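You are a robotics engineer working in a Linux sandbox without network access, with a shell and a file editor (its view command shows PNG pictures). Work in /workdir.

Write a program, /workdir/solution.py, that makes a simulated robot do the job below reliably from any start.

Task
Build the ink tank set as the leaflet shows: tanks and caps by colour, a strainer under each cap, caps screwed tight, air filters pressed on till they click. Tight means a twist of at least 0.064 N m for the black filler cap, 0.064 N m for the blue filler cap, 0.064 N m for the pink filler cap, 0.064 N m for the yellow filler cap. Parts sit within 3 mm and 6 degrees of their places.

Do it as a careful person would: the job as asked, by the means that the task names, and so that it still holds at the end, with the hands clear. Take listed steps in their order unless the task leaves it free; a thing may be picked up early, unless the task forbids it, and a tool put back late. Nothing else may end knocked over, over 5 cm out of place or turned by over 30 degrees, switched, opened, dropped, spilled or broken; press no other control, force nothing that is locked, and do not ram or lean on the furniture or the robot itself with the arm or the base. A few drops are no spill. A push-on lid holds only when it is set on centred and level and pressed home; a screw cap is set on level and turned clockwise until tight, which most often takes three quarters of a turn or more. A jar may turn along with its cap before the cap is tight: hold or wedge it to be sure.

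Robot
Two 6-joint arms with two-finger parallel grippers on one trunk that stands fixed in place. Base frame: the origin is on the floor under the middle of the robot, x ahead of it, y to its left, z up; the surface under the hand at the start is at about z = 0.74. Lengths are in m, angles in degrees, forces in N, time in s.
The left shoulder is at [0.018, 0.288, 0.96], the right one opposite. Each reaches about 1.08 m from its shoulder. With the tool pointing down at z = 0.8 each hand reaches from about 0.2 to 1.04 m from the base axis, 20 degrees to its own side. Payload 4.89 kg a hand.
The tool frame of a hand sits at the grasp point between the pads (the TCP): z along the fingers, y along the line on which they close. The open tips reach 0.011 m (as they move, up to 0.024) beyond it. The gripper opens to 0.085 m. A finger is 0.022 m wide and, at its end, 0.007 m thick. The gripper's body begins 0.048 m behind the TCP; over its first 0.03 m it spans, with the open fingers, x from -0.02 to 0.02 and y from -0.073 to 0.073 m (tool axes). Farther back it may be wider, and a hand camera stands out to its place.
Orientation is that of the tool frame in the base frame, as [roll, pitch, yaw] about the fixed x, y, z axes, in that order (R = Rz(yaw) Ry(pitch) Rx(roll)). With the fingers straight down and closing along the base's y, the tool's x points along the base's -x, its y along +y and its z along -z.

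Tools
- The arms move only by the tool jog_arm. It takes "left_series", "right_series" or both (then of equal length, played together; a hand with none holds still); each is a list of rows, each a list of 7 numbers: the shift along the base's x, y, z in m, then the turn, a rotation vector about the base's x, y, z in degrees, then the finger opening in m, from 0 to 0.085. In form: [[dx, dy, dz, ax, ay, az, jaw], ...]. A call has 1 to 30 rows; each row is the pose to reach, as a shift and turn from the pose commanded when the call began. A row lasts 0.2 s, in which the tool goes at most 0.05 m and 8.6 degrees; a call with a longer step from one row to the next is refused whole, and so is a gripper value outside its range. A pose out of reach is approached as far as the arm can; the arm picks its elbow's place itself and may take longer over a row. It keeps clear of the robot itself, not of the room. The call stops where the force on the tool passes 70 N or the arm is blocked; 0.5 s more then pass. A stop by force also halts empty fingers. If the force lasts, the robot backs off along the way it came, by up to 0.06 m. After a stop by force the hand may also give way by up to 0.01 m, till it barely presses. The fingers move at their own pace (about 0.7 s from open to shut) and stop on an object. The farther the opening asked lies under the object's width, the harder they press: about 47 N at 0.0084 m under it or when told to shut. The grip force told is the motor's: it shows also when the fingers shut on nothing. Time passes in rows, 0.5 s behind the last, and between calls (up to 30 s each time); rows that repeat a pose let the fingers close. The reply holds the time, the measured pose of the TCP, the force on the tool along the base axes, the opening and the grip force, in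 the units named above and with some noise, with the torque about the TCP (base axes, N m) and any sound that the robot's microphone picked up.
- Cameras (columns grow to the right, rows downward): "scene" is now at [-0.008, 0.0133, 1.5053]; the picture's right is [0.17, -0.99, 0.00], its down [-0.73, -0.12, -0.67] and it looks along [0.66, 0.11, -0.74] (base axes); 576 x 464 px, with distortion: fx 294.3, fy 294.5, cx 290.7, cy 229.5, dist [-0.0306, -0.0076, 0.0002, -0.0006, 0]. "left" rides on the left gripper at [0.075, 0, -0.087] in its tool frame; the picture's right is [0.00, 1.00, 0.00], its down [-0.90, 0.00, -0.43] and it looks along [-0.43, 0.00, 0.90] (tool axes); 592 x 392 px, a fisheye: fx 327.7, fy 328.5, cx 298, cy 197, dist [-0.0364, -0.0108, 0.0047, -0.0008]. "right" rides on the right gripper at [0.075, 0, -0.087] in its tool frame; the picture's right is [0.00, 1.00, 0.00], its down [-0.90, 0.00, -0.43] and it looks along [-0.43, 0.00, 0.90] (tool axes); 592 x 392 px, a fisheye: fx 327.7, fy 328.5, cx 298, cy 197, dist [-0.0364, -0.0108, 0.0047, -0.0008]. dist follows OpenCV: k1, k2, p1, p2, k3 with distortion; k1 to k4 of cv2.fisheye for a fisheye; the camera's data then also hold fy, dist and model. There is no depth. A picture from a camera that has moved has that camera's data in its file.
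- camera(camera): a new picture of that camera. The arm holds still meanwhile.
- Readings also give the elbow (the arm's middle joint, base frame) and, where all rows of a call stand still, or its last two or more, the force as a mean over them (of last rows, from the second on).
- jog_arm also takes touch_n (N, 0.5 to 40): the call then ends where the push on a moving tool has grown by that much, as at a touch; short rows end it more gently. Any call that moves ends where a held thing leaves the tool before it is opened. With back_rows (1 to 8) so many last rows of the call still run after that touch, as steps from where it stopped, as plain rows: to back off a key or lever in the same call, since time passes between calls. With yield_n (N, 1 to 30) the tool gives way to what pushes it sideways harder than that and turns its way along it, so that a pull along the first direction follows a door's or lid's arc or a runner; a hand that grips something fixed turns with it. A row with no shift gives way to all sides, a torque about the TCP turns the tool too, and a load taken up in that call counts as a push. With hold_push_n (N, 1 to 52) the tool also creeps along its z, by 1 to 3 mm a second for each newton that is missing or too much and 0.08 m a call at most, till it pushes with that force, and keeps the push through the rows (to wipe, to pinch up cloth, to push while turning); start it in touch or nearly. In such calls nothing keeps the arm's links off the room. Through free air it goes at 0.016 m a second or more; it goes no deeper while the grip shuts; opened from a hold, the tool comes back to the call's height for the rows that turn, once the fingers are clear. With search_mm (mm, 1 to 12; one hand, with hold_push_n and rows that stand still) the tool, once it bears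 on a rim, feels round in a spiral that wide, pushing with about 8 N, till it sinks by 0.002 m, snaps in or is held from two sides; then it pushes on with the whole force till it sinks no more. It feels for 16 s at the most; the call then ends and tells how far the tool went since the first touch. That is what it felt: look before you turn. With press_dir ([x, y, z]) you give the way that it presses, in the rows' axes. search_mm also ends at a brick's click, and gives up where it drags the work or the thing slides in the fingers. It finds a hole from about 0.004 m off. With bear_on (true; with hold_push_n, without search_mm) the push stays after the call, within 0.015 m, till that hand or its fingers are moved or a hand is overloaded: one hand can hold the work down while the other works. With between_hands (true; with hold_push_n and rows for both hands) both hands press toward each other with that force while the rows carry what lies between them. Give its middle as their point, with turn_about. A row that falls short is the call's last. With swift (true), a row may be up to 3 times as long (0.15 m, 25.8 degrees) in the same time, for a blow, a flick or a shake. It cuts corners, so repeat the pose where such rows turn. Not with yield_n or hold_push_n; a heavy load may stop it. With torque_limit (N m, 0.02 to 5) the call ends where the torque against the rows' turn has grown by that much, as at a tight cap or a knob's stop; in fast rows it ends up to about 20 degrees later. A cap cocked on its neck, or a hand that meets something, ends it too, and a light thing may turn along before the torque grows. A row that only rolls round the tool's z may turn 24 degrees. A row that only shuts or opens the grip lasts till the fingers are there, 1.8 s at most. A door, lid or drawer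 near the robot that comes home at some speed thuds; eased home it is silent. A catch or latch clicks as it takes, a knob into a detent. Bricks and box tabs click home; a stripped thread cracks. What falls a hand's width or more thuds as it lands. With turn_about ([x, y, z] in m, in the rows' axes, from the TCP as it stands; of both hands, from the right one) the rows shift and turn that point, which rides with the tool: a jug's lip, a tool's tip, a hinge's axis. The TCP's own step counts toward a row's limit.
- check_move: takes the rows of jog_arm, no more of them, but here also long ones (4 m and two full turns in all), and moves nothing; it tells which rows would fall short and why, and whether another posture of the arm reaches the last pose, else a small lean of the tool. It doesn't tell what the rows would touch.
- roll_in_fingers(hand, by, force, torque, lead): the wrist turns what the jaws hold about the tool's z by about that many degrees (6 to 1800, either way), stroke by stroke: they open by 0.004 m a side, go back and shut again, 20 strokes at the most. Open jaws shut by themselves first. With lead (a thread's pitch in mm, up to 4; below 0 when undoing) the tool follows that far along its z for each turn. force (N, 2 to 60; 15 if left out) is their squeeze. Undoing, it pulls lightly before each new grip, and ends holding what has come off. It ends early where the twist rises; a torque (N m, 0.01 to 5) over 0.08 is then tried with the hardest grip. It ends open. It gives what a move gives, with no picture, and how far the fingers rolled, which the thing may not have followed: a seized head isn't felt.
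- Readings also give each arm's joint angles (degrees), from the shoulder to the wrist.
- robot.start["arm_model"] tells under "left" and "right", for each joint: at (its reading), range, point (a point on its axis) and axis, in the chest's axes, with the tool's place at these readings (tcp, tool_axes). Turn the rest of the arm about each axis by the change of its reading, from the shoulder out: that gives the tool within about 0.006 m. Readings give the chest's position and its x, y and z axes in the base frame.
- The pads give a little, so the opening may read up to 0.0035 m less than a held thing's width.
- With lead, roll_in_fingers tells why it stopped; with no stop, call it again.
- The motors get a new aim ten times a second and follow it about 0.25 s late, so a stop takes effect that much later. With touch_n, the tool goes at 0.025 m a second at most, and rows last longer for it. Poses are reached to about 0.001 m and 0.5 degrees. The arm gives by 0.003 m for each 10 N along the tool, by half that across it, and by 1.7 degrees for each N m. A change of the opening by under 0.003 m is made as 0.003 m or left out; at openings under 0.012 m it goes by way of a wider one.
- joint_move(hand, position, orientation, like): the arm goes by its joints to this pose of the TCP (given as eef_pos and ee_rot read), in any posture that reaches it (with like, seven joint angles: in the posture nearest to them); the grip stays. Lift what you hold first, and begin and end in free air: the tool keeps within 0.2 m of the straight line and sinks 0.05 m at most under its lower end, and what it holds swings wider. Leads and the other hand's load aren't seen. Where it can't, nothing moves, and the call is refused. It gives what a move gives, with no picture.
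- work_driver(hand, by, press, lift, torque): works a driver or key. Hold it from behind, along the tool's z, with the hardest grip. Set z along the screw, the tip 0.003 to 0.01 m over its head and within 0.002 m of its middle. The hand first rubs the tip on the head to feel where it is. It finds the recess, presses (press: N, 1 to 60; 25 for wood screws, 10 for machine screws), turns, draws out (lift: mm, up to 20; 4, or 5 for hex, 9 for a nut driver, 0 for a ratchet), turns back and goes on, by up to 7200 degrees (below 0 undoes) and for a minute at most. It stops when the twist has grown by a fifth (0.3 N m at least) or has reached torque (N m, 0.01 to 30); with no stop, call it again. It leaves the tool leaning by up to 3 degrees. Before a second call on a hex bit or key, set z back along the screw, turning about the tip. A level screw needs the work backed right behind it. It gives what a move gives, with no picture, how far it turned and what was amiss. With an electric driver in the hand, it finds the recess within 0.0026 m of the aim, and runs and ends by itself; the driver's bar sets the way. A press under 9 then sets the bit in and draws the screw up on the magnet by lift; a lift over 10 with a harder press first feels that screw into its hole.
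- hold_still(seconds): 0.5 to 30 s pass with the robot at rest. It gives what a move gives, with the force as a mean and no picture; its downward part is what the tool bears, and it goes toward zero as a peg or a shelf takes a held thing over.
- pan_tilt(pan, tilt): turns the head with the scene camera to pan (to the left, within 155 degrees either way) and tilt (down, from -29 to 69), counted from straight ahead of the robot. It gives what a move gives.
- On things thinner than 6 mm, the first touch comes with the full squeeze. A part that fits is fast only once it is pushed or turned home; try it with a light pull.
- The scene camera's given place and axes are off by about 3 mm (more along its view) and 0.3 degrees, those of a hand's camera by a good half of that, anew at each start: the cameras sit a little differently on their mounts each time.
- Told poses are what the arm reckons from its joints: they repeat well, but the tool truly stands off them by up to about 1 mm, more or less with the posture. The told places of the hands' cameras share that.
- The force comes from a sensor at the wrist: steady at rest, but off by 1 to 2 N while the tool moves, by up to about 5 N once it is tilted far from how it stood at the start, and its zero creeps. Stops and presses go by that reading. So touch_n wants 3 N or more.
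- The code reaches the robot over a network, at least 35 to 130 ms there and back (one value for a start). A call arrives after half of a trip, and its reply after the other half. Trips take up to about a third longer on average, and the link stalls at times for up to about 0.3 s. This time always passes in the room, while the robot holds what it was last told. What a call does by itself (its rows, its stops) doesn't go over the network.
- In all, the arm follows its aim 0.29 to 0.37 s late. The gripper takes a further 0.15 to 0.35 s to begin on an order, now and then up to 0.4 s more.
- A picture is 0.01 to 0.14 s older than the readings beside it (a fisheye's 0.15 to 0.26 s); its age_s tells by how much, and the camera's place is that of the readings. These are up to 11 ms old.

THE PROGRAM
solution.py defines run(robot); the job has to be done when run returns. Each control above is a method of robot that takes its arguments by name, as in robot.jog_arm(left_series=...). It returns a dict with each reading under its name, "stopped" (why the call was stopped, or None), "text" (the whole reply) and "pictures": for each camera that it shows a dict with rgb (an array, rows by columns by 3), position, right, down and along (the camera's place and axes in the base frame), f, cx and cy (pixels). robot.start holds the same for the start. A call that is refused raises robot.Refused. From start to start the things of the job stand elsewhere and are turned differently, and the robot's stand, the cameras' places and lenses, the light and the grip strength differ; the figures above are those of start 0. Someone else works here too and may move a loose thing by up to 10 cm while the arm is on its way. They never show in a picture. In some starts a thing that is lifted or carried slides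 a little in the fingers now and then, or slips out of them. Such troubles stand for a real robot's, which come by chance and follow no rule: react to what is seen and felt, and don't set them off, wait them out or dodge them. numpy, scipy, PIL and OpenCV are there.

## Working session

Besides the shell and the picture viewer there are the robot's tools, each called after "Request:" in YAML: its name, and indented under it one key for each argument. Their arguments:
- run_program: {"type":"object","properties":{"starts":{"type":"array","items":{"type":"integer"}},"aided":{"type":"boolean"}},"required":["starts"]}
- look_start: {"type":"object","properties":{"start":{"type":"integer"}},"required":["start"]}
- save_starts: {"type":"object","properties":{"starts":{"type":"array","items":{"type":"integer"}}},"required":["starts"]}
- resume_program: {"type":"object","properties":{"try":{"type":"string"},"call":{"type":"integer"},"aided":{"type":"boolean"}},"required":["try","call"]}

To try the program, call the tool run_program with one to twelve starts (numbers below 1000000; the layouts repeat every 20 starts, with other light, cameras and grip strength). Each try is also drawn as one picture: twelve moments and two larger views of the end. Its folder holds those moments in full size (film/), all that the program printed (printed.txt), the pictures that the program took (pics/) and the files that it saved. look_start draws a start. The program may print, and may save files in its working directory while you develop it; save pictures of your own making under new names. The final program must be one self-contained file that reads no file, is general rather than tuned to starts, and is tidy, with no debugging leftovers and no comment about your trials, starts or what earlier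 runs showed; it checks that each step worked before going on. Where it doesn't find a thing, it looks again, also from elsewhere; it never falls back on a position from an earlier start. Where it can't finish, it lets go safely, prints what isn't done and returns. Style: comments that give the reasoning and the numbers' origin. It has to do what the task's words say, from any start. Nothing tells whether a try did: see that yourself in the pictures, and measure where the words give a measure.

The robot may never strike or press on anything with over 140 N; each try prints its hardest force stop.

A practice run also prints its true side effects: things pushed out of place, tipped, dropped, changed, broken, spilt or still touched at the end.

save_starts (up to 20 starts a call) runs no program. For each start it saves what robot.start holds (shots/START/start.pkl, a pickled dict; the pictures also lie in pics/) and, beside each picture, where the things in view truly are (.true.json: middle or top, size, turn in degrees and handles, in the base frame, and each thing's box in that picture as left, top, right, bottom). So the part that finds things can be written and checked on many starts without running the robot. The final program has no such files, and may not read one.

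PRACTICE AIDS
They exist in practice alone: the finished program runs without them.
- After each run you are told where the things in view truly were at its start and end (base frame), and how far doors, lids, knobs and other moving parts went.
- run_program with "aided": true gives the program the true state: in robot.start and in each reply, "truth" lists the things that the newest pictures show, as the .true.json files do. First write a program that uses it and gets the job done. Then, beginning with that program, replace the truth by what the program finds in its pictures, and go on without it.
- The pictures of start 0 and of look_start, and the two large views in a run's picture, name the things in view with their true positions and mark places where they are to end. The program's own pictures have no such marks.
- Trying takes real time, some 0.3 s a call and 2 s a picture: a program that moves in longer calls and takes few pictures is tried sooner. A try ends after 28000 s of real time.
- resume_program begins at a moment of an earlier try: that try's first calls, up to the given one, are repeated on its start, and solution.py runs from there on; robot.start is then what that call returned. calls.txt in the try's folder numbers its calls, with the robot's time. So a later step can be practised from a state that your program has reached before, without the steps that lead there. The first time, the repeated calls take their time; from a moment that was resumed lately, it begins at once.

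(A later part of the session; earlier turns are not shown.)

```bash
cd /workdir && ls && cat mk.sh && wc -l src/*.py && cat trace.py
```

```text
colstat.py
dev.py
exp1.py
exp2.py
exp3.py
exp4.py
exp5.py
exp6.py
exp7.py
exphead.py
fitdims.py
lib.py
logs.sh
mk.sh
mont.py
mv.py
pics
runlib.py
runs
shots
solution.py
src
src_012
src_014
src_015
src_018
src_019
start0
sub.py
summ.py
t48.py
t54.py
t63.py
t_all.py
t_bt.py
t_cal.py
t_cal2.py
t_dims.py
t_dims2.py
t_hand.py
t_leaf.py
t_leaf2.py
t_loc.py
t_mask.py
t_plan.py
t_plan2.py
t_route.py
t_search.py
t_slide.py
t_survey.py
t_why.py
trace.py
v
x1.py
#!/bin/sh
cd /workdir && cat src/*.py trace.py > solution.py && python3 -m pyflakes solution.py 2>/dev/null; python3 -c "import ast;ast.parse(open('/workdir/solution.py').read())" && wc -l solution.py
   74 src/10_geometry.py
  195 src/20_shapes.py
  152 src/30_parts.py
  239 src/40_views.py
  125 src/50_search.py
  149 src/55_bench.py
  180 src/60_hand.py
  218 src/70_plans.py
  301 src/80_handling.py
  276 src/90_job.py
 1909 total


# ======================= development tracing (not part of the final program)
import sys as _sys, time as _time, traceback as _tb
np.set_printoptions(precision=2,suppress=True,linewidth=200)
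import builtins as _b
_LOG=open('log.txt','w',buffering=1)
def print(*a):
    _b.print(*a,file=_LOG)
    if str(a[0]).startswith(('Again','Stopped','END')): _b.print(*a)
def P3(p): return 'None' if p is None else '(%.1f %.1f %.1f) y%.1f l%.1f'%(*(p[:3,3]*1000),yaw_of(p),lean_of(p))
def T3(p): return '(%.1f %.1f %.1f) y%.1f l%.1f'%(*(p[:3,3]*1000),tool_yaw(p),tool_lean(p))
def H3(p): return '(%.1f %.1f %.1f) %s'%(*(p[:3,3]*1000),turn_between(DOWN,p).round(1))
def _who(skip=2):
    f=_sys._getframe(skip); n=[]
    while f and len(n)<3:
        c=f.f_code.co_name
        if c not in('follow','move','go','_call','_fit','_look','w','<lambda>','<listcomp>','attempt','persist','install','build','run','<module>'): n.append(c)
        if c=='run': break
        f=f.f_back
    return '<'.join(n)
_N=[0]; _T0=_time.time(); _c0=Hand.call
def _call(self,tool,**a):
    r=_c0(self,tool,**a); _N[0]+=1
    opt={k:v for k,v in a.items() if not k.endswith('series')}
    extra=[l[:28] if 'as much as was asked' in l else l[:150] for l in r['text'].split('\n') if not l.startswith(('left_','right_','chest','head','clock','left joints','right joints','truth')) and l.strip()]
    if tool=='camera': print('  #%d %s cam %s r%.0f'%(_N[0],self.name[0],_who(),_time.time()-_T0))
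    else: print('  #%d r%.0f t%.0f %s %s n%d %s -> %s F%s Tz%.3f w%.1f/%.1f g%.0f %s'%(_N[0],_time.time()-_T0,r['clock'],self.name[0],_who(),len(a.get(self.name+'_series',[])),opt or '',T3(self.pose),self.force,self.reading('ft_torque')[2],self.reading('gripper_width')*1000,self.jaw*1000,self.reading('grasp_force'),extra or ''))
    return r
Hand.call=_call
_f0=Fit.__init__
def _fit(self,*a,**k):
    _f0(self,*a,**k); w=_who()
    if not w.startswith('search'): print('    fit',w,'%.2f/%d'%(self.score,self.count),self.step,P3(self.pose))
Fit.__init__=_fit
def _wrap(cls,name,after=None):
    f=getattr(cls,name)
    def w(self,*a,**k):
        print('>>',name,[getattr(x,'name',None) or (x[0].name if isinstance(x,list) and hasattr(x[0],'name') else x if isinstance(x,int) else '') for x in a],'cpu %.0f'%_time.process_time())
        r=f(self,*a,**k)
        if after: after(self,r,*a,**k)
        return r
    setattr(cls,name,w)
def _loc(self,r,views,fallen=False,only=None):
    for p in ([only] if only else self.parts): print('    at',p.name,P3(p.pose))
_wrap(Bench,'locate',_loc)
_wrap(Handler,'calibrate',lambda s,r,h:print('    mount',np.round(h.mount[:3].ravel(),5).tolist()))
_wrap(Handler,'pick',lambda s,r,p,g:print('    held',H3(g.hand.held),'ref',H3(s.reference)))
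_l0=Handler.look
def _look(self,hand):
    b=hand.held; v=_l0(self,hand)
    if hand.load and not np.allclose(hand.held,b,atol=1e-5): print('    SLIDE',hand.load.name,H3(b),'->',H3(hand.held))
    return v
Handler.look=_look
_wrap(Job,'feel',lambda s,r,*a:print('    height %.1f'%(r*1000)))
for _n in('survey','find','set_down','relocate','push_clear'): _wrap(Handler,_n)
for _n in('install','insert','inspect','screw','free_hands'): _wrap(Job,_n)
_r0=run
def run(robot):
    t0=_time.time()
    try: _r0(robot)
    finally: print('END real %.0f cpu %.0f calls %d'%(_time.time()-t0,_time.process_time(),_N[0]))
```

```bash
cd /workdir && cat src/10_geometry.py src/20_shapes.py src/30_parts.py
```

```text
import functools
import itertools
from collections import namedtuple

import cv2
import numpy as np
from scipy import ndimage, sparse
from scipy.sparse.csgraph import dijkstra
from scipy.spatial import Delaunay
from scipy.spatial.transform import Rotation

MM = 0.001
TABLE = 0.74          # height of the table top, from the task's description
UP = np.array([0.0, 0.0, 1.0])


# ---------------------------------------------------------------- poses (4 x 4 matrices)

def shift(x=0.0, y=0.0, z=0.0):
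    pose = np.eye(4)
    pose[:3, 3] = x, y, z
    return pose


def turn(x=0.0, y=0.0, z=0.0):
    """The turn by a rotation vector in degrees."""
    pose = np.eye(4)
    pose[:3, :3] = cv2.Rodrigues(np.radians([float(x), float(y), float(z)]))[0]
    return pose


def inv(pose):
    out = np.eye(4)
    out[:3, :3] = pose[:3, :3].T
    out[:3, 3] = -pose[:3, :3].T @ pose[:3, 3]
    return out


def carry(pose, points):
    return np.asarray(points, float) @ pose[:3, :3].T + pose[:3, 3]


def nudged(pose, step):
    """The pose after a shift (mm) and a turn (degrees) along its own axes."""
    return pose @ shift(*(np.asarray(step[:3]) * MM)) @ turn(*step[3:6])


def standing(xy, yaw=0.0, z=TABLE):
    return shift(xy[0], xy[1], z) @ turn(z=yaw)


def yaw_of(pose):
    return np.degrees(np.arctan2(pose[1, 0], pose[0, 0]))


def lean_of(pose):
    return np.degrees(np.arccos(np.clip(pose[2, 2], -1, 1)))


def turn_between(a, b):
    """The rotation vector (degrees, base axes) that takes pose a to pose b."""
    return Rotation.from_matrix(b[:3, :3] @ a[:3, :3].T).as_rotvec(degrees=True)


def wrap(angle):
    return (angle + 180.0) % 360.0 - 180.0


def norm(v):
    return np.linalg.norm(v, axis=-1)


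def unit(v):
    return v / np.maximum(norm(v), 1e-12)[..., None]


# ---------------------------------------------------------------- shapes
# A part is a list of boxes, cylinders and flat marks, given in mm in the part's own frame.
# Each can tell where a ray enters it and which outline it shows to an eye. An outline is a
# set of points, each with its tangent and a direction that points out of the shape.

def line_points(a, b, outward):
    count = int(np.clip(norm(b - a) / (1.6 * MM), 3, 60))
    along = (np.arange(count)[:, None] + 0.5) / count
    return a + (b - a) * along, np.tile(unit(b - a), (count, 1)), np.tile(outward, (count, 1))


def circle_points(centre, radius):
    angle = np.linspace(0, 2 * np.pi, int(np.clip(radius / MM * 5, 20, 56)), endpoint=False)
    radial = np.stack([np.cos(angle), np.sin(angle), 0 * angle], 1)
    return centre + radius * radial, np.cross(UP, radial), radial


def joined(pieces):
    return [np.concatenate([p[k] for p in pieces] + [np.zeros((0, 3))]) for k in range(3)]


def slab_span(origin, rays, low, high):
    rays = np.where(np.abs(rays) < 1e-12, 1e-12, rays)
    a, b = (low - origin) / rays, (high - origin) / rays
    return np.minimum(a, b), np.maximum(a, b)


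def outside(excess):
    """The distance to a solid (below 0 inside it), from how far a point passes each of its bounds."""
    return norm(np.maximum(excess, 0)) + np.minimum(excess.max(-1), 0)


class Box:
    flat = False

    def __init__(self, x, y, z, colour):
        self.ends = np.sort(np.array([x, y, z], float), 1).T * MM
        self.colour = self.edge = colour
        self.corners = np.array(list(itertools.product(*self.ends.T)))

    def gap(self, points):
        return outside(np.abs(points - self.ends.mean(0)) - (self.ends[1] - self.ends[0]) / 2)

    def entry(self, eye, rays):
        near, far = slab_span(eye, rays, *self.ends)
        near, far = near.max(-1), far.min(-1)
        return np.where((near < far) & (near > 0), near, np.inf)

    def outline(self, eye):
        seen = [eye < self.ends[0], eye > self.ends[1]]
        pieces = []
        for (i, j), p, q in itertools.product(((0, 1), (0, 2), (1, 2)), (0, 1), (0, 1)):
            if seen[p][i] != seen[q][j]:        # between a face that is seen and one that isn't
                ends, outward = self.ends.copy(), np.zeros(3)
                ends[:, i], ends[:, j] = self.ends[p, i], self.ends[q, j]
                outward[i], outward[j] = 2 * p - 1, 2 * q - 1
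                pieces.append(line_points(*ends, outward))
        return joined(pieces)


class Cylinder:
    flat = False

    def __init__(self, radius, z, colour, at=(0, 0)):
        self.radius, self.z, self.at = radius * MM, np.array(z) * MM, np.array([*at, 0]) * MM
        self.colour = self.edge = colour
        self.corners = np.concatenate([circle_points(self.at + z * UP, self.radius)[0][::3]
                                       for z in self.z])

    def gap(self, points):
        return outside(np.stack([norm((points - self.at)[:, :2]) - self.radius,
                                 np.abs(points[:, 2] - self.z.mean()) - np.ptp(self.z) / 2], 1))

    def entry(self, eye, rays):
        start = (eye - self.at)[:2]
        a = np.maximum((rays[..., :2] ** 2).sum(-1), 1e-12)
        b = rays[..., :2] @ start
        square = b * b - a * (start @ start - self.radius ** 2)
        root = np.sqrt(np.maximum(square, 0))
        near, far = slab_span(eye[2], rays[..., 2], *self.z)
        near, far = np.maximum(near, (-b - root) / a), np.minimum(far, (-b + root) / a)
        return np.where((square > 0) & (near < far) & (near > 0), near, np.inf)

    def outline(self, eye):
        pieces = []
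        for z, side in zip(self.z, (-1, 1)):
            points, tangents, radial = circle_points(self.at + z * UP, self.radius)
            wall_seen = ((eye - points) * radial).sum(1) > 0
            keep = wall_seen != ((eye[2] - z) * side > 0)
            pieces.append((points[keep], tangents[keep], radial[keep] + side * UP))
        away = (eye - self.at)[:2]
        if norm(away) > self.radius * 1.05:
            for side in (-1, 1):
                angle = np.arctan2(away[1], away[0]) + side * np.arccos(self.radius / norm(away))
                radial = np.array([np.cos(angle), np.sin(angle), 0])
                foot = self.at + self.radius * radial
                pieces.append(line_points(foot + self.z[0] * UP, foot + self.z[1] * UP, radial))
        return joined(pieces)


class Mark:
    """A flat disc (size: its radius) or rectangle on a face: a label, a dot or a hole's mouth.
    `edge` names the colour by which its outline is found, which lies round it for a hole."""

    flat, corners = True, np.zeros((0, 3))

    def __init__(self, size, at, colour, edge=None, hole=False, facing=(0, 0, 0)):
        self.frame = shift(*np.array(at) * MM) @ turn(*facing)
        self.size, self.colour, self.edge = np.array(size) * MM, colour, edge
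        if np.isscalar(size):
            points, tangents, outward = circle_points(np.zeros(3), self.size)
        else:
            x, y = np.diag([*self.size / 2, 0])[:2]
            points, tangents, outward = joined([line_points(u - v, u + v, unit(u))
                                                for u, v in ((x, y), (-x, y), (y, x), (-y, x))])
        axes = self.frame[:3, :3].T
        self.rim = carry(self.frame, points), tangents @ axes, outward @ axes * (-1 if hole else 1)

    def entry(self, eye, rays):
        eye, rays = carry(inv(self.frame), eye), rays @ self.frame[:3, :3]
        distance = -eye[2] / np.minimum(rays[..., 2], -1e-9)
        spot = eye[:2] + rays[..., :2] * distance[..., None]
        inside = (np.abs(spot) < self.size / 2).all(-1) if self.size.ndim else norm(spot) < self.size
        return np.where(inside & (distance > 0), distance - 0.01 * MM, np.inf)

    def outline(self, eye):
        return self.rim if carry(inv(self.frame), eye)[2] > 0 else joined([])

    def gap(self, points):
        return np.full(len(points), np.inf)


class Shifted:
    """A piece of a fitted part, as a piece of the whole set."""

    def __init__(self, piece, offset):
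        self.piece, self.offset = piece, offset
        self.colour, self.edge, self.flat = piece.colour, piece.edge, piece.flat
        self.corners = piece.corners + offset

    def gap(self, points):
        return self.piece.gap(points - self.offset)

    def entry(self, eye, rays):
        return self.piece.entry(eye - self.offset, rays)

    def outline(self, eye):
        points, tangents, outward = self.piece.outline(eye - self.offset)
        return points + self.offset, tangents, outward


def first_hit(shape, eye, rays):
    """For each ray the distance to the shape (inf for a miss) and which piece it meets (-1)."""
    distances = np.stack([s.entry(eye, rays) for s in shape])
    nearest = distances.min(0)
    return nearest, np.where(np.isfinite(nearest), distances.argmin(0), -1)


def tip_reach(opening):
    """How far the finger tips stand beyond the TCP: 11 mm when open, 24 mm when shut, and in
    between on the arc of the fingers' 57 mm links."""
    return min(24.0, np.sqrt(57.0 ** 2 - (opening / MM / 2 - 5.0) ** 2) - 32.0) * MM


def gripper_shape(opening):
    """Body, pads and links in the tool frame, 1.5 mm or more oversized in width."""
    half, tip = opening / MM / 2, tip_reach(opening) / MM
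    inner = max(half - 12, min(half, 15))
    shape = [Box((-21.5, 21.5), (-75, 75), (-80, -48), "hand")]
    for side in (-1, 1):
        shape += [Box((-12.5, 12.5), (side * (half - 0.5), side * (half + 12)),
                      (tip - 40, tip + 1.5), "hand"),
                  Box((-16, 16), (side * (half + 3), side * (half + 26)), (-48, tip - 32), "hand"),
                  Box((-19, 19), (side * inner, side * min(half + 42, 75)), (-48, tip - 42), "hand")]
    return shape


def surface_points(boxes, spacing):
    clouds = []
    for box in boxes:
        axes = [np.linspace(low, high, int((high - low) / spacing) + 2) for low, high in box.ends.T]
        grid = np.stack(np.meshgrid(*axes), -1).reshape(-1, 3)
        clouds.append(grid[box.gap(grid) > -0.01 * MM])
    return np.concatenate(clouds)


@functools.lru_cache
def hand_points(opening):
    """Points all over the gripper, its camera and its flange, to test for room."""
    behind = [Box((20, 100), (-25, 25), (-125, -72), "hand"),
              Box((-40, 40), (-40, 40), (-190, -80), "hand")]
    return np.concatenate([surface_points(gripper_shape(opening), 7 * MM),
                           surface_points(behind, 14 * MM)])


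# ---------------------------------------------------------------- the parts
# Sizes are in mm, measured in close pictures. Each frame has its origin under the part's middle,
# z up, and -y toward the front of the finished set (the holder's label ledge).

INKS = ("black", "blue", "pink", "yellow")      # the leaflet's order, K C M Y
BAYS, PITCH = (-78, -26, 26, 78), 52            # x of the bays' middles, and their spacing
BAY_FLOOR, RIM = 8, 28                          # heights in the holder
SHOULDER, NECK_TOP, PIN_TOP = 70, 92, 83        # heights on a tank
NECK_Y, PIN_Y = -11, 18
PLATE_THICK = 5
COLLAR, STRAINER_TOP = 17, 25                   # a strainer hangs by its collar
CAP_TOP, FILTER_TOP = 24.6, 20
PLATE_TOP = BAY_FLOOR + SHOULDER + PLATE_THICK

# How each kind is handled, in mm.
#   grip, bite: the height on the part that the pads hold, and how far the tips go past it
#   widths:     what the jaws meet along the part's y and along its x
#   squeeze:    how far under the width the jaws are told to go (4 gives 18 N, 6.5 gives 27 N)
#   seat:       y and z of its place in the holder
#   rest:       how far above that place the fingers leave it, to be screwed or pressed home
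#   entry:      how far above `rest` it lands if it misses its hole
#   slack:      how far above `rest` it may stop and still be in its hole
#   play:       the step between tries at that hole, a little less than the hole's free width
#   aside:      the hand's shift (tool x, y) at which the camera sees the place past the part
Way = namedtuple("Way", "grip bite widths squeeze seat rest entry slack play aside")
WAYS = {
    "tank": Way(58, 12, (56, 36), 6, (0, BAY_FLOOR), 0, RIM - BAY_FLOOR, 8, 1.8, (-60, 0)),
    "plate": Way(2.5, 5.5, (55, 204), 6, (0, BAY_FLOOR + SHOULDER), 3, 19, 2.8, 1.4, (0, 70)),
    "strainer": Way(21.5, 3, (20.2, 20.2), 4.2, (NECK_Y, PLATE_TOP), 0, COLLAR, 7, 1.6, (-10, 0)),
    "cap": Way(17, 6, (28.8, 28.8), 6.5, (NECK_Y, 86), 6, 16.2, 5, 1.3, (-16, 0)),
    "filter": Way(13.5, 6, (17.2, 17.2), 7, (PIN_Y, 84), 1.3, 5.7, 2.8, 1.1, (-3, 0)),
}


class Part:
    """A thing on the table. `colour` is the one to look for first, `anchor` the middle of that
    colour, and `rests` the ways in which it can lie (the usual one first). `pose` is where it is,
    if that is known, `trace` where it last was, and `seat` its place in the holder's frame once
    it is fitted."""

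    def __init__(self, kind, name, shape, colour, anchor, rests, is_round=False):
        self.kind, self.name, self.shape, self.colour = kind, name, shape, colour
        self.anchor, self.rests, self.is_round = np.array(anchor) * MM, rests, is_round
        self.corners = np.concatenate([piece.corners for piece in shape])
        self.radius = norm(self.corners).max()
        self.way = WAYS.get(kind)
        self.pose = self.trace = self.seat = None

    @property
    def upright(self):
        return lean_of(self.pose) < 20

    @property
    def heights(self):
        return carry(self.pose, self.corners)[:, 2]

    def hull(self):
        """Points all over the box that holds the part."""
        return surface_points([Box(*zip(self.corners.min(0) / MM, self.corners.max(0) / MM), None)],
                              10 * MM)

    def gaps(self, points):
        """Each point's distance from the part; a rough one if all are far off."""
        local = carry(inv(self.pose), points)
        rough = norm(local) - self.radius
        return rough if rough.min() > 0.08 else np.min([s.gap(local) for s in self.shape], 0)


def lying(height, *rotation):
    return shift(z=height * MM) @ turn(*rotation)


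def make_holder():
    shape = [Box((-104.5, 104.5), (-34.4, 34.4), (0, RIM), "black"),
             Box((-104.5, 104.5), (-52.4, -34), (0, 6), "black")]
    shape += [Mark((32.5, 15.7), (x, -43.5, 6), ink, "label") for x, ink in zip(BAYS, INKS)]
    return Part("holder", "holder", shape, "black", (0, 0, 20), [np.eye(4)])


def make_tank(ink):
    shape = [Box((-17.9, 17.9), (-27.9, 27.9), (3, SHOULDER), "white"),
             Box((-15, 15), (-25, 25), (0, 3), None),
             Cylinder(11, (SHOULDER, NECK_TOP), ink, at=(0, NECK_Y)),
             Cylinder(4.8, (SHOULDER, 76), None, at=(0, PIN_Y)),
             Cylinder(2.3, (76, PIN_TOP), None, at=(0, PIN_Y)),
             Mark(7.8, (0, NECK_Y, NECK_TOP), None, None if ink == "black" else ink, hole=True),
             Mark((30, 45), (0, -27.9, 45.5), None, facing=(90, 0, 0)),
             Mark((35.8, 10), (0, 27.9, 61), ink, facing=(-90, 0, 0))]
    shape += [Mark((10, 53.8), (side * 17.9, 1, 61), ink, facing=(0, side * 90, 0))
              for side in (-1, 1)]
    rests = [np.eye(4), lying(18, 0, 90, 0), lying(18, 0, -90, 0),
             lying(28, 90, 0, 0), lying(28, -90, 0, 0)]
    return Part("tank", ink + " tank", shape, ink, (0, NECK_Y, 84), rests)


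def socket(part, tank):
    """What this part first has to pass on its tank: the air pin, the neck or the strainer's head."""
    if part.kind == "filter":
        return [Mark(2.3, (0, PIN_Y, PIN_TOP), "white", "label")]
    if part.kind == "strainer":
        return [tank.shape[2], tank.shape[5]]
    head, _, mouth = make_strainer().shape
    return [Shifted(piece, np.array([0, NECK_Y, NECK_TOP - COLLAR]) * MM) for piece in (head, mouth)]


def make_plate():
    shape = [Box((-102, 102), (-27.5, 27.5), (0, PLATE_THICK), "grey")]
    for x, (y, radius) in itertools.product(BAYS, ((NECK_Y, 12), (PIN_Y, 5.8))):
        shape.append(Mark(radius, (x, y, PLATE_THICK), "hole", "grey", hole=True))
    return Part("plate", "cover plate", shape, "grey", (0, 0, 2.5), [lying(12), np.eye(4)])


def make_strainer():
    shape = [Cylinder(10.2, (COLLAR, STRAINER_TOP), "green"), Cylinder(6.4, (0, COLLAR), "mesh"),
             Mark(6.5, (0, 0, STRAINER_TOP), None, "green", hole=True)]
    rests = [np.eye(4), lying(STRAINER_TOP, 180, 0, 0), lying(6.3, 0, 78, 0)]
    return Part("strainer", "strainer", shape, "green", (0, 0, 22), rests, True)


def make_cap(ink):
    shape = [Cylinder(14.6, (0, CAP_TOP), ink), Mark(12, (0, 0, 0), None, facing=(180, 0, 0))]
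    rests = [np.eye(4), lying(CAP_TOP, 180, 0, 0), lying(14.5, 0, 90, 0)]
    return Part("cap", ink + " cap", shape, ink, (0, 0, 13), rests, True)


def make_filter():
    shape = [Cylinder(8.6, (9, 19.1), "orange"), Cylinder(6.85, (0, 9), "orange"),
             Mark(2.55, (0, 0, 20.9), None, "white"), Mark(4, (0, 0, 0), None, facing=(180, 0, 0))]
    rests = [np.eye(4), lying(FILTER_TOP, 180, 0, 0), lying(8.6, 0, 90, 0)]
    return Part("filter", "air filter", shape, "orange", (0, 0, 11), rests, True)


def make_rack():
    shape = [Box((-100, 100), (-18, 18), (0, 17), "brown")]
    shape += [Mark(8, (x, 0, 17), None) for x in BAYS]
    return Part("rack", "strainer rack", shape, "brown", (0, 0, 12), [np.eye(4)])


def make_stand():
    """The two rails on which the plate lies at first, and the low battens between them."""
    shape = [Box((x - 6, x + 6), (-40, 40), (0, 12), "brown") for x in (-64, 64)]
    shape += [Box((-64, 64), (y - 5, y + 5), (0, 4), "brown") for y in (-29, 29)]
    return Part("stand", "plate stand", shape, "brown", (0, 0, 4), [np.eye(4)])


def make_leaflet():
    """An A3 sheet on a card that leans back by 30 degrees."""
    shape = [Box((-210, 210), (0, 4), (0, 307), "paper")]
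    return Part("leaflet", "leaflet", shape, "white", (0, 0, 150), [turn(x=-30)])
```

```bash
cd /workdir && cat src/40_views.py src/50_search.py src/55_bench.py
```

```text
# ---------------------------------------------------------------- pictures

WOOD = np.array([195.0, 155.0, 100.0], np.float32)    # every picture is scaled to this table colour


def table_colour(rgb):
    """The table fills much of every picture, so it serves as the white balance card."""
    r, g, b = (rgb[::4, ::4].reshape(-1, 3) + 1).T
    tan = (r > 70) & (np.abs(g / r - 0.79) < 0.1) & (np.abs(b / r - 0.52) < 0.16)
    return np.median(np.stack([r, g, b], 1)[tan], 0) if tan.mean() > 0.03 else WOOD


def colour_shares(rgb):
    """How well (0 to 1) each pixel has each colour. The limits lie between the table's ratios
    (green / red 0.79, blue / red 0.51) and the parts', as they show in light and shade."""
    def rising(value, low, high):
        return np.clip((value - low) / (high - low), 0, 1)

    r, g, b = np.moveaxis(rgb + 4, -1, 0)
    top = np.maximum(np.maximum(r, g), b)
    neutral = rising(np.minimum(np.minimum(r, g), b) / top, 0.60, 0.70)
    lit = rising(top, 45, 65)
    shares = {
        "yellow": rising(b / g, 0.56, 0.44) * rising(g / r, 0.66, 0.73) * rising(g / r, 1.12, 1.02)
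        * rising(top, 90, 120),
        "orange": rising(g / r, 0.73, 0.67) * rising(b / g, 0.9, 0.78) * rising(top, 80, 110),
        "pink": rising(g / r, 0.68, 0.56) * rising(b / g, 0.9, 1.1) * lit,
        "blue": rising(b / r, 1.25, 1.6) * rising(b / g, 0.9, 1.05) * lit,
        "green": rising(g / r, 1.0, 1.15) * rising(b / g, 0.92, 0.82) * rising(top, 25, 40),
        "white": neutral * rising(top, 125, 160),
        "grey": rising(b / r, 0.78, 0.88) * rising(b / r, 1.4, 1.25) * rising(g / r, 0.8, 0.88)
        * rising(top, 88, 104) * rising(top, 215, 185),
        "black": np.maximum(neutral * rising(top, 120, 100), rising(top, 72, 55)),
        "table": rising(np.abs(g / r - 0.79), 0.1, 0.06) * rising(np.abs(b / r - 0.5), 0.17, 0.12)
        * rising(top, 70, 90),
    }
    shares["brown"] = rising(g / r, 0.74, 0.70) * rising(b / g, 0.9, 0.78) * lit
    return shares


def told_pose(picture):
    pose = shift(*picture["position"])
    axes = np.stack([picture["right"], picture["down"], picture["along"]], 1)
    pose[:3, :3] = Rotation.from_matrix(axes).as_matrix()
    return pose


class View:
    """One picture with its camera's pose. `cover` lists the (shape, pose)s of the fingers and
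    their load, which hide part of it."""

    def __init__(self, picture, pose, cover=()):
        self.rgb = picture["rgb"].astype(np.float32)
        self.pose = pose
        self.focal = np.array([picture["f"], picture.get("fy", picture["f"])])
        self.centre = np.array([picture["cx"], picture["cy"]])
        self.dist = np.array(picture["dist"], float)
        self.fisheye = picture["model"] == "fisheye"
        self.cover = list(cover)
        self.rgb *= WOOD / table_colour(self.rgb)
        self.colours = colour_shares(cv2.GaussianBlur(self.rgb, (0, 0), 0.7))

    @property
    def eye(self):
        return self.pose[:3, 3]

    def pixels(self, points, camera=None):
        x, y, z = np.moveaxis(carry(inv(self.pose if camera is None else camera), points), -1, 0)
        k = self.dist
        if self.fisheye:
            r = np.maximum(np.hypot(x, y), 1e-9)
            angle = np.minimum(np.arctan2(r, z), 1.4)
            a2 = angle * angle
            scale = angle * (1 + a2 * (k[0] + a2 * (k[1] + a2 * (k[2] + a2 * k[3])))) / r
            u, v = x * scale, y * scale
        else:
            a, b = (np.clip(c / np.maximum(z, 1e-6), -1.4, 1.4) for c in (x, y))
            r2 = a * a + b * b
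            scale = 1 + r2 * (k[0] + r2 * (k[1] + r2 * k[4]))
            u = a * scale + 2 * k[2] * a * b + k[3] * (r2 + 2 * a * a)
            v = b * scale + 2 * k[3] * a * b + k[2] * (r2 + 2 * b * b)
        return np.stack([u, v], -1) * self.focal + self.centre

    def rays(self, pixels):
        matrix = np.eye(3)
        matrix[[0, 1], [0, 1]], matrix[:2, 2] = self.focal, self.centre
        undo = cv2.fisheye.undistortPoints if self.fisheye else cv2.undistortPoints
        flat = undo(np.array(pixels, float).reshape(-1, 1, 2), matrix, self.dist)[:, 0]
        return unit(np.c_[flat, np.ones(len(flat))] @ self.pose[:3, :3].T)

    def on_level(self, pixels, z):
        rays = self.rays(pixels)
        return self.eye + rays * ((z - self.eye[2]) / np.minimum(rays[:, 2:], -1e-3))

    def sample(self, image, pixels):
        grid = np.asarray(pixels, np.float32)
        grid = grid[None] if grid.ndim == 2 else grid
        out = cv2.remap(image, grid, None, cv2.INTER_LINEAR, borderMode=cv2.BORDER_REPLICATE)
        return out[0] if np.ndim(pixels) == 2 else out

    def shows(self, points, others=()):
        """Which points are in the picture and not behind the fingers or the (shape, pose)s."""
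        pixels = self.pixels(points)
        size = np.array(self.rgb.shape[1::-1])
        seen = ((pixels > 4) & (pixels < size - 5)).all(-1)
        if self.fisheye:
            seen &= norm(pixels - self.centre) < 0.98 * self.focal[0]   # its corners are black
        for shape, pose in [*others, *self.cover]:
            eye = carry(inv(pose), self.eye)
            sight = carry(inv(pose), points) - eye
            seen &= first_hit(shape, eye, unit(sight))[0] > norm(sight) - 0.3 * MM
        return seen


# The mix of red, green and blue in which each colour stands out above all that lies round it.
STANDS_OUT = {
    "black": (-0.45, -0.45, -0.1), "white": (-0.15, 0.15, 1.0), "label": (0.33, 0.34, 0.33),
    "grey": (-0.8, 0.0, 1.0), "yellow": (0.3, 0.6, -1.0), "pink": (0.7, -1.0, 0.3),
    "blue": (-1.0, 0.2, 0.8), "green": (-1.0, 1.0, 0.0), "orange": (1.0, -0.7, -0.5),
    "mesh": (-0.8, 0.0, 1.0), "paper": (-0.15, 0.15, 1.0), "brown": (0.6, -1.0, -0.2),
}


def expected_edges(view, shape, pose, others=()):
    """The outline points of a part that should show in the view: in the part's frame, in
    pixels, their outward normals in the picture, and their colour mixes."""
    eye = carry(inv(pose), view.eye)
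    drawn = [k for k, piece in enumerate(shape) if piece.edge in STANDS_OUT]
    outlines = [shape[k].outline(eye) for k in drawn]
    owner = np.repeat(drawn, [len(outline[0]) for outline in outlines])
    points, tangents, outward = joined(outlines)
    across = unit(np.cross(tangents, points - eye))
    across *= np.sign((across * outward).sum(1))[:, None]
    colours = np.array([piece.colour for piece in shape] + [""])
    flat = np.array([piece.flat for piece in shape])[owner]
    keep = view.shows(carry(pose, points), others)
    # A mark has to be in sight on both sides of its rim. A solid has to be the first thing met
    # just inside its outline, with nothing nearer or of its own colour just outside.
    for side in (-1, 1):
        sight = points + side * MM * np.where(flat[:, None], 0.8 * outward, 0.6 * across) - eye
        distance, met = first_hit(shape, eye, unit(sight))
        solid = met == owner if side < 0 else (
            (colours[met] != colours[owner]) & (distance > norm(sight) - 2 * MM))
        keep &= np.where(flat, distance > norm(sight) - 0.3 * MM, solid)
    mixes = np.array([STANDS_OUT.get(piece.edge, (0, 0, 0)) for piece in shape])[owner[keep]]
    points, tangents, across = points[keep], tangents[keep], across[keep]
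    pixels = view.pixels(carry(pose, points))
    along = view.pixels(carry(pose, points + 0.1 * MM * tangents)) - pixels
    normals = unit(along[:, ::-1] * [1, -1])
    out = view.pixels(carry(pose, points + 0.1 * MM * across)) - pixels
    return points, pixels, normals * np.sign((normals * out).sum(1))[:, None], mixes


def find_edges(view, pixels, normals, mixes, reach):
    """Along each normal, within `reach` pixels: where the colour falls off most steeply, and
    by how much (grey levels over two pixels)."""
    if not len(pixels):
        return np.zeros(0), np.zeros(0)
    steps = np.arange(-2 * reach - 3, 2 * reach + 4) / 2
    line = pixels[:, None] + steps[:, None] * normals[:, None]
    beside = normals[:, None, ::-1] * [1, -1]
    rgb = sum(view.sample(view.rgb, line + k * beside) for k in (-1, 0, 1)) / 3
    profile = np.einsum("nsc,nc->ns", rgb, mixes)
    fall, steps = profile[:, :-4] - profile[:, 4:], steps[2:-2]
    middle = fall[:, 1:-1]
    peaks = np.where((middle >= fall[:, :-2]) & (middle >= fall[:, 2:]), middle, 0)
    best = (peaks * (1 - 0.4 * (steps[1:-1] / reach) ** 2)).argmax(1)      # the nearer the better
    rows = np.arange(len(best))
    a, b, c = (fall[rows, best + k] for k in range(3))
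    fraction = np.clip((a - c) / np.minimum(2 * (a - 2 * b + c), -1e-6), -0.5, 0.5)
    return steps[best + 1] + fraction / 2, peaks[rows, best]


EDGE_CONTRAST = 10     # grey levels; wood grain and picture noise stay below this
EDGE_NOISE = 1.5       # pixels; counted generously, since neighbouring points err together
NARROW, WIDE = (8, 5, 3, 2, 2), (20, 20, 14, 10, 7, 5, 3, 2, 2)      # a fit's reach, round by round


def edge_share(view, shape, pose, others=()):
    """The share of a part's outline that lies on an edge in the picture, whatever its colours."""
    _, pixels, normals, _ = expected_edges(view, shape, pose, others)
    if not len(pixels):
        return 0.0
    inner, outer = (view.sample(view.rgb, pixels + side * normals) for side in (-1.5, 1.5))
    offsets, strength = find_edges(view, pixels, normals, unit(inner - outer), 2)
    return np.mean((strength > EDGE_CONTRAST) & (np.abs(offsets) < 1))


class Fit:
    """A part's pose fitted to its outline in one or more views.

    `freedom` is how far it may be from the first guess, along and about its own axes (mm and
    degrees). With `mount_freedom` the camera's mounting is fitted along with it. `score` is the
    share of the outline that was found within a pixel of its place."""

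    def __init__(self, views, shape, pose, freedom, reaches=NARROW, others=(),
                 mount_freedom=(0,) * 6):
        spread = np.array([*freedom, *mount_freedom], float)
        free = np.flatnonzero(spread)
        state = np.zeros(12)
        cameras = [view.pose for view in views]

        def misses(state, matches):
            moved = nudged(pose, state[:6])
            return np.concatenate([
                ((view.pixels(carry(moved, points), nudged(camera, state[6:])) - found)
                 * normals).sum(1)
                for view, camera, (points, found, normals) in zip(views, cameras, matches)])

        self.score, self.count = 0.0, 0
        for reach in reaches:
            matches, strengths = [], []
            for view in views:
                points, pixels, normals, mixes = expected_edges(
                    view, shape, nudged(pose, state[:6]), others)
                offsets, strength = find_edges(view, pixels, normals, mixes, reach)
                matches.append((points, pixels + offsets[:, None] * normals, normals))
                strengths.append(strength)
            trust = np.clip(np.concatenate(strengths) / EDGE_CONTRAST - 1, 0, 1)
            if trust.sum() < 8:
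                self.score = 0.0
                break
            miss = misses(state, matches)
            slope = np.stack([(misses(state + 0.01 * np.eye(12)[k], matches) - miss) / 0.01
                              for k in free], 1) * spread[free]
            for width in (reach, reach / 2, reach / 4, reach / 4):      # ever stricter on strays
                weight = trust / (1 + (miss / width) ** 2) ** 2 / EDGE_NOISE ** 2
                step = -np.linalg.solve(slope.T @ (slope * weight[:, None]) + np.eye(len(free)),
                                        slope.T @ (miss * weight) + state[free] / spread[free])
                state[free] += step * spread[free]
                miss = miss + slope @ step
            for view, camera in zip(views, cameras):
                view.pose = nudged(camera, state[6:])
            self.count = len(miss)
            self.score = float(np.mean((trust > 0) & (np.abs(miss) < 1.0)))
        self.pose, self.step = nudged(pose, state[:6]), state[:6]
        self.mount = nudged(np.eye(4), state[6:])


# ---------------------------------------------------------------- finding a part in a picture

WORKPLACE = np.array([[0.25, -0.65], [1.25, 0.95]])       # x, y bounds of the table, with room


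def free_pixels(view, others, level):
    """The share of each pixel that sees down to that level, past the fingers and known things."""
    height, width = view.rgb.shape[:2]
    pixels = np.stack(np.meshgrid(np.arange(0.5, width, 2), np.arange(0.5, height, 2)), -1)
    spots = view.on_level(pixels.reshape(-1, 2), level)
    free = view.shows(spots, others) & in_workplace(spots, 0.2)
    return cv2.resize(free.reshape(pixels.shape[:2]).astype(np.float32), (width, height))


def in_workplace(spots, margin=0.0):
    return ((spots[:, :2] > WORKPLACE[0] - margin) & (spots[:, :2] < WORKPLACE[1] + margin)).all(1)


class Matcher:
    """Compares a part, painted in its colours, with the picture round one pixel."""

    SIZE, SLACK = 26, 9      # the painted patch's radius and how far it is slid, in cells

    def __init__(self, view, part, pixel, free, floor):
        self.view, self.part, self.pixel, self.floor = view, part, pixel, floor
        distance = norm(view.on_level([pixel], floor + part.anchor[2])[0] - view.eye)
        radius = norm(part.corners - part.anchor).max() * view.focal[0] / distance
        self.cell = (1.15 * radius + 4) / self.SIZE
        steps = np.arange(-self.SIZE - self.SLACK, self.SIZE + self.SLACK + 1) * self.cell
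        grid = pixel + np.stack(np.meshgrid(steps, steps), -1)
        inner = grid[self.SLACK:-self.SLACK, self.SLACK:-self.SLACK]
        self.rays = view.rays(inner.reshape(-1, 2)).reshape(*inner.shape[:2], 3)
        self.free = view.sample(free, grid)
        self.names = np.array([piece.colour or "any" for piece in part.shape] + [""])
        self.shares = {}
        for colour in set(self.names) & {"paper", *view.colours}:
            image = view.colours["white" if colour == "paper" else colour]
            image = cv2.blur(image, (max(1, round(self.cell)),) * 2)
            self.shares[colour] = view.sample(image, grid) * self.free

    def placed(self, rest, yaw, pixel):
        pose = standing((0, 0), yaw, self.floor) @ rest
        anchor = carry(pose, self.part.anchor)
        return shift(*(self.view.on_level([pixel], anchor[2])[0] - anchor)) @ pose

    def match(self, rest, yaw):
        """The best overlap (0 to 1) of each colour's painted and seen area, and its pixel."""
        def summed(image, mask):
            return np.maximum(cv2.matchTemplate(image, mask.astype(np.float32), cv2.TM_CCORR), 0)

        pose = self.placed(rest, yaw, self.pixel)
        met = first_hit(self.part.shape, carry(inv(pose), self.view.eye), self.rays @ pose[:3, :3])[1]
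        painted = self.names[met]
        halo = ndimage.binary_dilation(met >= 0, iterations=5) & (painted != "any")
        total = weights = telling = 1e-6
        for colour, share in self.shares.items():
            own = painted == colour
            if own.sum() > 3:
                area = summed(self.free, own)
                overlap = summed(share, own) / (area + summed(share, halo & ~own) + 1)
                total, weights = total + overlap * np.sqrt(area), weights + np.sqrt(area)
                if colour == self.part.colour or colour == "paper":
                    telling = overlap
        in_view = summed(self.free, met >= 0) / max((met >= 0).sum(), 1)
        score = np.sqrt(telling * total / np.maximum(weights, 1)) * np.minimum(in_view / 0.75, 1)
        row, column = np.unravel_index(score.argmax(), score.shape)
        return score[row, column], self.pixel + (np.array([column, row]) - self.SLACK) * self.cell


def colour_patches(view, part, free, floor, near):
    """The middles of the patches that have the part's colour and aren't far too small for it."""
    least = {"holder": 2500, "plate": 2000, "rack": 1000, "leaflet": 10000}.get(part.kind, 60)  # mm2
    mask = (view.colours[part.colour] * free > 0.5).astype(np.uint8)
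    if least > 100:
        mask = cv2.morphologyEx(mask, cv2.MORPH_OPEN, np.ones((3, 3), np.uint8))
    _, _, stats, middles = cv2.connectedComponentsWithStats(mask)
    if len(middles) < 2:
        return []
    spots = view.on_level(middles[1:], floor + part.anchor[2])
    areas = stats[1:, cv2.CC_STAT_AREA] * (norm(spots - view.eye) / view.focal[0] / MM) ** 2
    good = (areas > least) & in_workplace(spots)
    if near is not None:
        good &= norm(spots[:, :2] - near[:2]) < 0.2
    return middles[1:][good][np.argsort(-areas[good])][:12]


def search(view, part, others, rests, floor, near):
    """Where the part may be in the view: a list of (quality, pose). The quality is the overlap
    of the colours times the share of the outline that was found."""
    # A strainer's head may stand over the rack, which must not mask it.
    free = free_pixels(view, others, floor + (COLLAR + 1 if part.kind == "strainer" else 1) * MM)
    is_long = norm(part.corners[:, :2]).max() > 0.05
    found = []
    for pixel in colour_patches(view, part, free, floor, near):
        matcher = Matcher(view, part, pixel, free, floor)
        for rest in rests:
            spins = part.is_round and abs(rest[2, 2]) > 0.99
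            trials = sorted(((*matcher.match(rest, yaw), yaw)
                             for yaw in ([0] if spins else range(0, 360, 15))), key=lambda t: -t[0])
            # The colours tell a short thing's turn only roughly, and a long thing looks much alike
            # from both ends: the outline has to decide.
            turned = [t for t in trials if abs(wrap(t[2] - trials[0][2])) > 150]
            for overlap, spot, yaw in trials[:1] + turned[:1] if is_long else trials[:6]:
                if overlap < max(0.3, 0.75 * trials[0][0]):
                    continue
                for step in (6, 3, 1.5) if is_long else (0,):
                    closer = Matcher(view, part, spot, free, floor)
                    overlap, spot, yaw = max(((*closer.match(rest, other), other)
                                              for other in {yaw - step, yaw, yaw + step}),
                                             key=lambda t: t[0])
                pose = closer.placed(rest, yaw, spot)
                fit = Fit([view], part.shape, pose, resting_freedom(part, pose), (5, 3, 2, 2), others)
                found.append((float(overlap) * fit.score, fit.pose))
    return found


def resting_freedom(part, pose):
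    """A resting part may be off along the table and about the vertical, and hardly otherwise."""
    vertical = np.abs(pose[2, :3]) > 0.8
    freedom = np.r_[np.where(vertical, 0.3, 6.0), np.where(vertical, 6.0, 0.3)]
    if part.is_round:
        freedom[5] = 0
    return freedom


# ---------------------------------------------------------------- what is known of the table

class Bench:
    """All the things on the table, with their poses as far as they are known."""

    def __init__(self):
        self.leaflet, self.rack, self.stand = make_leaflet(), make_rack(), make_stand()
        self.holder, self.plate = make_holder(), make_plate()
        self.tanks = [make_tank(ink) for ink in INKS]
        self.caps = [make_cap(ink) for ink in INKS]
        self.strainers = [make_strainer() for _ in INKS]
        self.filters = [make_filter() for _ in INKS]
        # Each group is masked before the next is sought: the leaflet shows parts, necks look like
        # caps, and any tank has black print.
        self.groups = [[self.leaflet], [self.holder], [self.plate],
                       *([tank] for tank in self.tanks[::-1]), [self.rack],
                       *([cap] for cap in self.caps[::-1]), self.strainers, self.filters]
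        self.parts = [part for group in self.groups for part in group] + [self.stand]
        self.carried = None
        self.seen_at = []

    def known(self, *but):
        return [part for part in self.parts if part.pose is not None and part not in but]

    def others(self, *but):
        return [(part.shape, part.pose) for part in self.known(*but)]

    def fitted(self):
        return [part for part in self.parts if part.seat is not None]

    def gaps(self, points, *but):
        """Each point's distance from the things. The leaflet is known less well, by 6 mm."""
        return np.min([np.ones(len(points))] + [part.gaps(points) - (part is self.leaflet) * 6 * MM
                                                for part in self.known(*but)], 0)

    def over_table(self, spots):
        """Which spots (x, y) are surely over the table: those among where things have stood."""
        if len(self.seen_at) < 4:
            return np.zeros(spots.shape[:-1], bool)
        return Delaunay(self.seen_at).find_simplex(spots) >= 0

    def whole_set(self):
        """The holder with all that is fitted, as one part."""
        shape = self.holder.shape + [Shifted(piece, part.seat[:3, 3])
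                                     for part in self.fitted() for piece in part.shape]
        if self.plate.seat is None:
            return Part("holder", "holder", shape, "black", (0, 0, 20), [np.eye(4)])
        return Part("holder", "holder", shape, "grey", (0, 0, PLATE_TOP), [np.eye(4)])

    def put(self, part, pose):
        """Note a pose, or with None that it isn't known. Fitted parts go with the holder."""
        if pose is not None:
            part.trace = pose[:3, 3]
            if part is self.holder:
                pose = standing(part.trace, yaw_of(pose))
        part.pose = pose
        if part is self.holder:
            for fitted in self.fitted():
                self.put(fitted, None if pose is None else pose @ fitted.seat)

    def confirm(self, part, view):
        """Whether the view shows the part within a few mm of its pose, which is then corrected."""
        shape, own = part.shape, [part]
        if part is self.holder:
            shape, own = self.whole_set().shape, [part, *self.fitted()]
        others = self.others(*own)
        resting = resting_freedom(part, part.pose)
        fit = Fit([view], shape, part.pose, resting, NARROW, others)
        if fit.score < 0.7:
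            fit = max(fit, Fit([view], shape, part.pose, resting, WIDE, others), key=lambda f: f.score)
        if fit.score < 0.7 and part.kind in ("tank", "plate"):      # it may be propped on something
            free = Fit([view], shape, part.pose, (8, 8, 8, 12, 12, 12), WIDE + NARROW, others)
            if free.score > max(0.65, fit.score + 0.15) \
                    and carry(free.pose, part.corners)[:, 2].min() > TABLE - 5 * MM:
                fit = free
        if fit.count < 20 or fit.score < (0.4 if part is self.holder else 0.55):
            return False
        if part in (self.holder, self.plate):       # these look much the same a bay farther on
            here, *beside = (edge_share(view, shape, fit.pose @ shift(bays * PITCH * MM), others)
                             for bays in (0, -1, 1))
            if max(beside) > here + 0.04:
                return False
        self.put(part, fit.pose)
        return True

    def locate(self, views, fallen=False, only=None):
        """Seek the missing things in the views, or `only` one kind near its trace; with
        `fallen`, however they may lie."""
        for group in self.groups:
            wanted = [part for part in group if part.pose is None and part.seat is None
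                      and part is not self.carried and only in (None, part)]
            if not wanted:
                continue
            part = self.whole_set() if wanted[0] is self.holder else wanted[0]
            rests = part.rests if fallen else part.rests[:1]
            floors = [TABLE]
            if fallen and part.way and self.holder.pose is not None:        # or on top of the set
                floors.append(TABLE + (RIM if self.plate.seat is None else PLATE_TOP) * MM)
            usable = [view for view in views if view.fisheye or part is self.leaflet]
            others, near = self.others(), only and only.trace
            sightings = [[found for floor in floors
                          for found in search(view, part, others, rests, floor, near)]
                         for view in usable]
            for pose in self.believed(part, usable, sightings):
                if wanted and self.has_room(part, pose):
                    self.put(wanted.pop(0), pose)
                    self.seen_at.append(pose[:2, 3])
            if part is self.leaflet and part.pose is not None:      # one view leaves its range vague
                self.put(part, Fit(views, part.shape, part.pose, (20, 20, 20, 1, 3, 3), WIDE * 2).pose)
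            if part is self.plate and part.pose is not None and self.stand.pose is None:
                self.stand.pose = standing(part.trace, yaw_of(part.pose))

    def believed(self, part, views, sightings):
        """The sighted poses, those first that the views agree on best. A view that has a pose in
        full sight and doesn't show the part there counts against it."""
        others, ranked = self.others(), []
        for quality, pose in itertools.chain(*sightings):
            votes, weights = [], []
            for view, seen in zip(views, sightings):
                vote = max([q for q, other in seen if alike(part, pose, other)], default=0.0)
                clear = view.shows(carry(pose, part.corners), others).mean() > 0.9
                votes.append(vote)
                weights.append((vote > 0 or clear) / norm(view.eye - pose[:3, 3]) ** 2)
            support = np.average(votes, weights=weights) if quality > 0 else 0.0
            if quality > 0.25 and support > 0.17:
                ranked.append((support + 0.2 * quality, pose))
        return [pose for _, pose in sorted(ranked, key=lambda r: -r[0])]

    def has_room(self, part, pose):
        """Whether the part could be there: if raised, over the holder; not in another thing; and
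        not so near one of its kind that it may be the same one, seen from elsewhere."""
        middle = carry(pose, [part.corners.mean(0)])
        if carry(pose, part.corners)[:, 2].min() > TABLE + (RIM - 5) * MM and (
                self.holder.pose is None
                or self.holder.gaps(np.array([[*middle[0, :2], TABLE + RIM * MM]]))[0] > 3 * MM):
            return False
        supports = (self.rack, self.stand) if lean_of(pose) < 20 else ()
        return all(other.gaps(middle)[0] > (12 if other.name == part.name else 4) * MM
                   for other in self.known(*supports))


def alike(part, a, b):
    """Whether two sightings from different places can be of the same thing lying the same way."""
    reach, axis = 0.012 + 0.06 * part.radius, 2 if part.is_round or part.kind == "leaflet" else 0
    cosine = a[:3, axis] @ b[:3, axis]
    return (norm(a[:3, 3] - b[:3, 3]) < reach and abs(a[2, 3] - b[2, 3]) < 6 * MM
            and (abs(cosine) if part.kind == "rack" else cosine) > 0.9)
```

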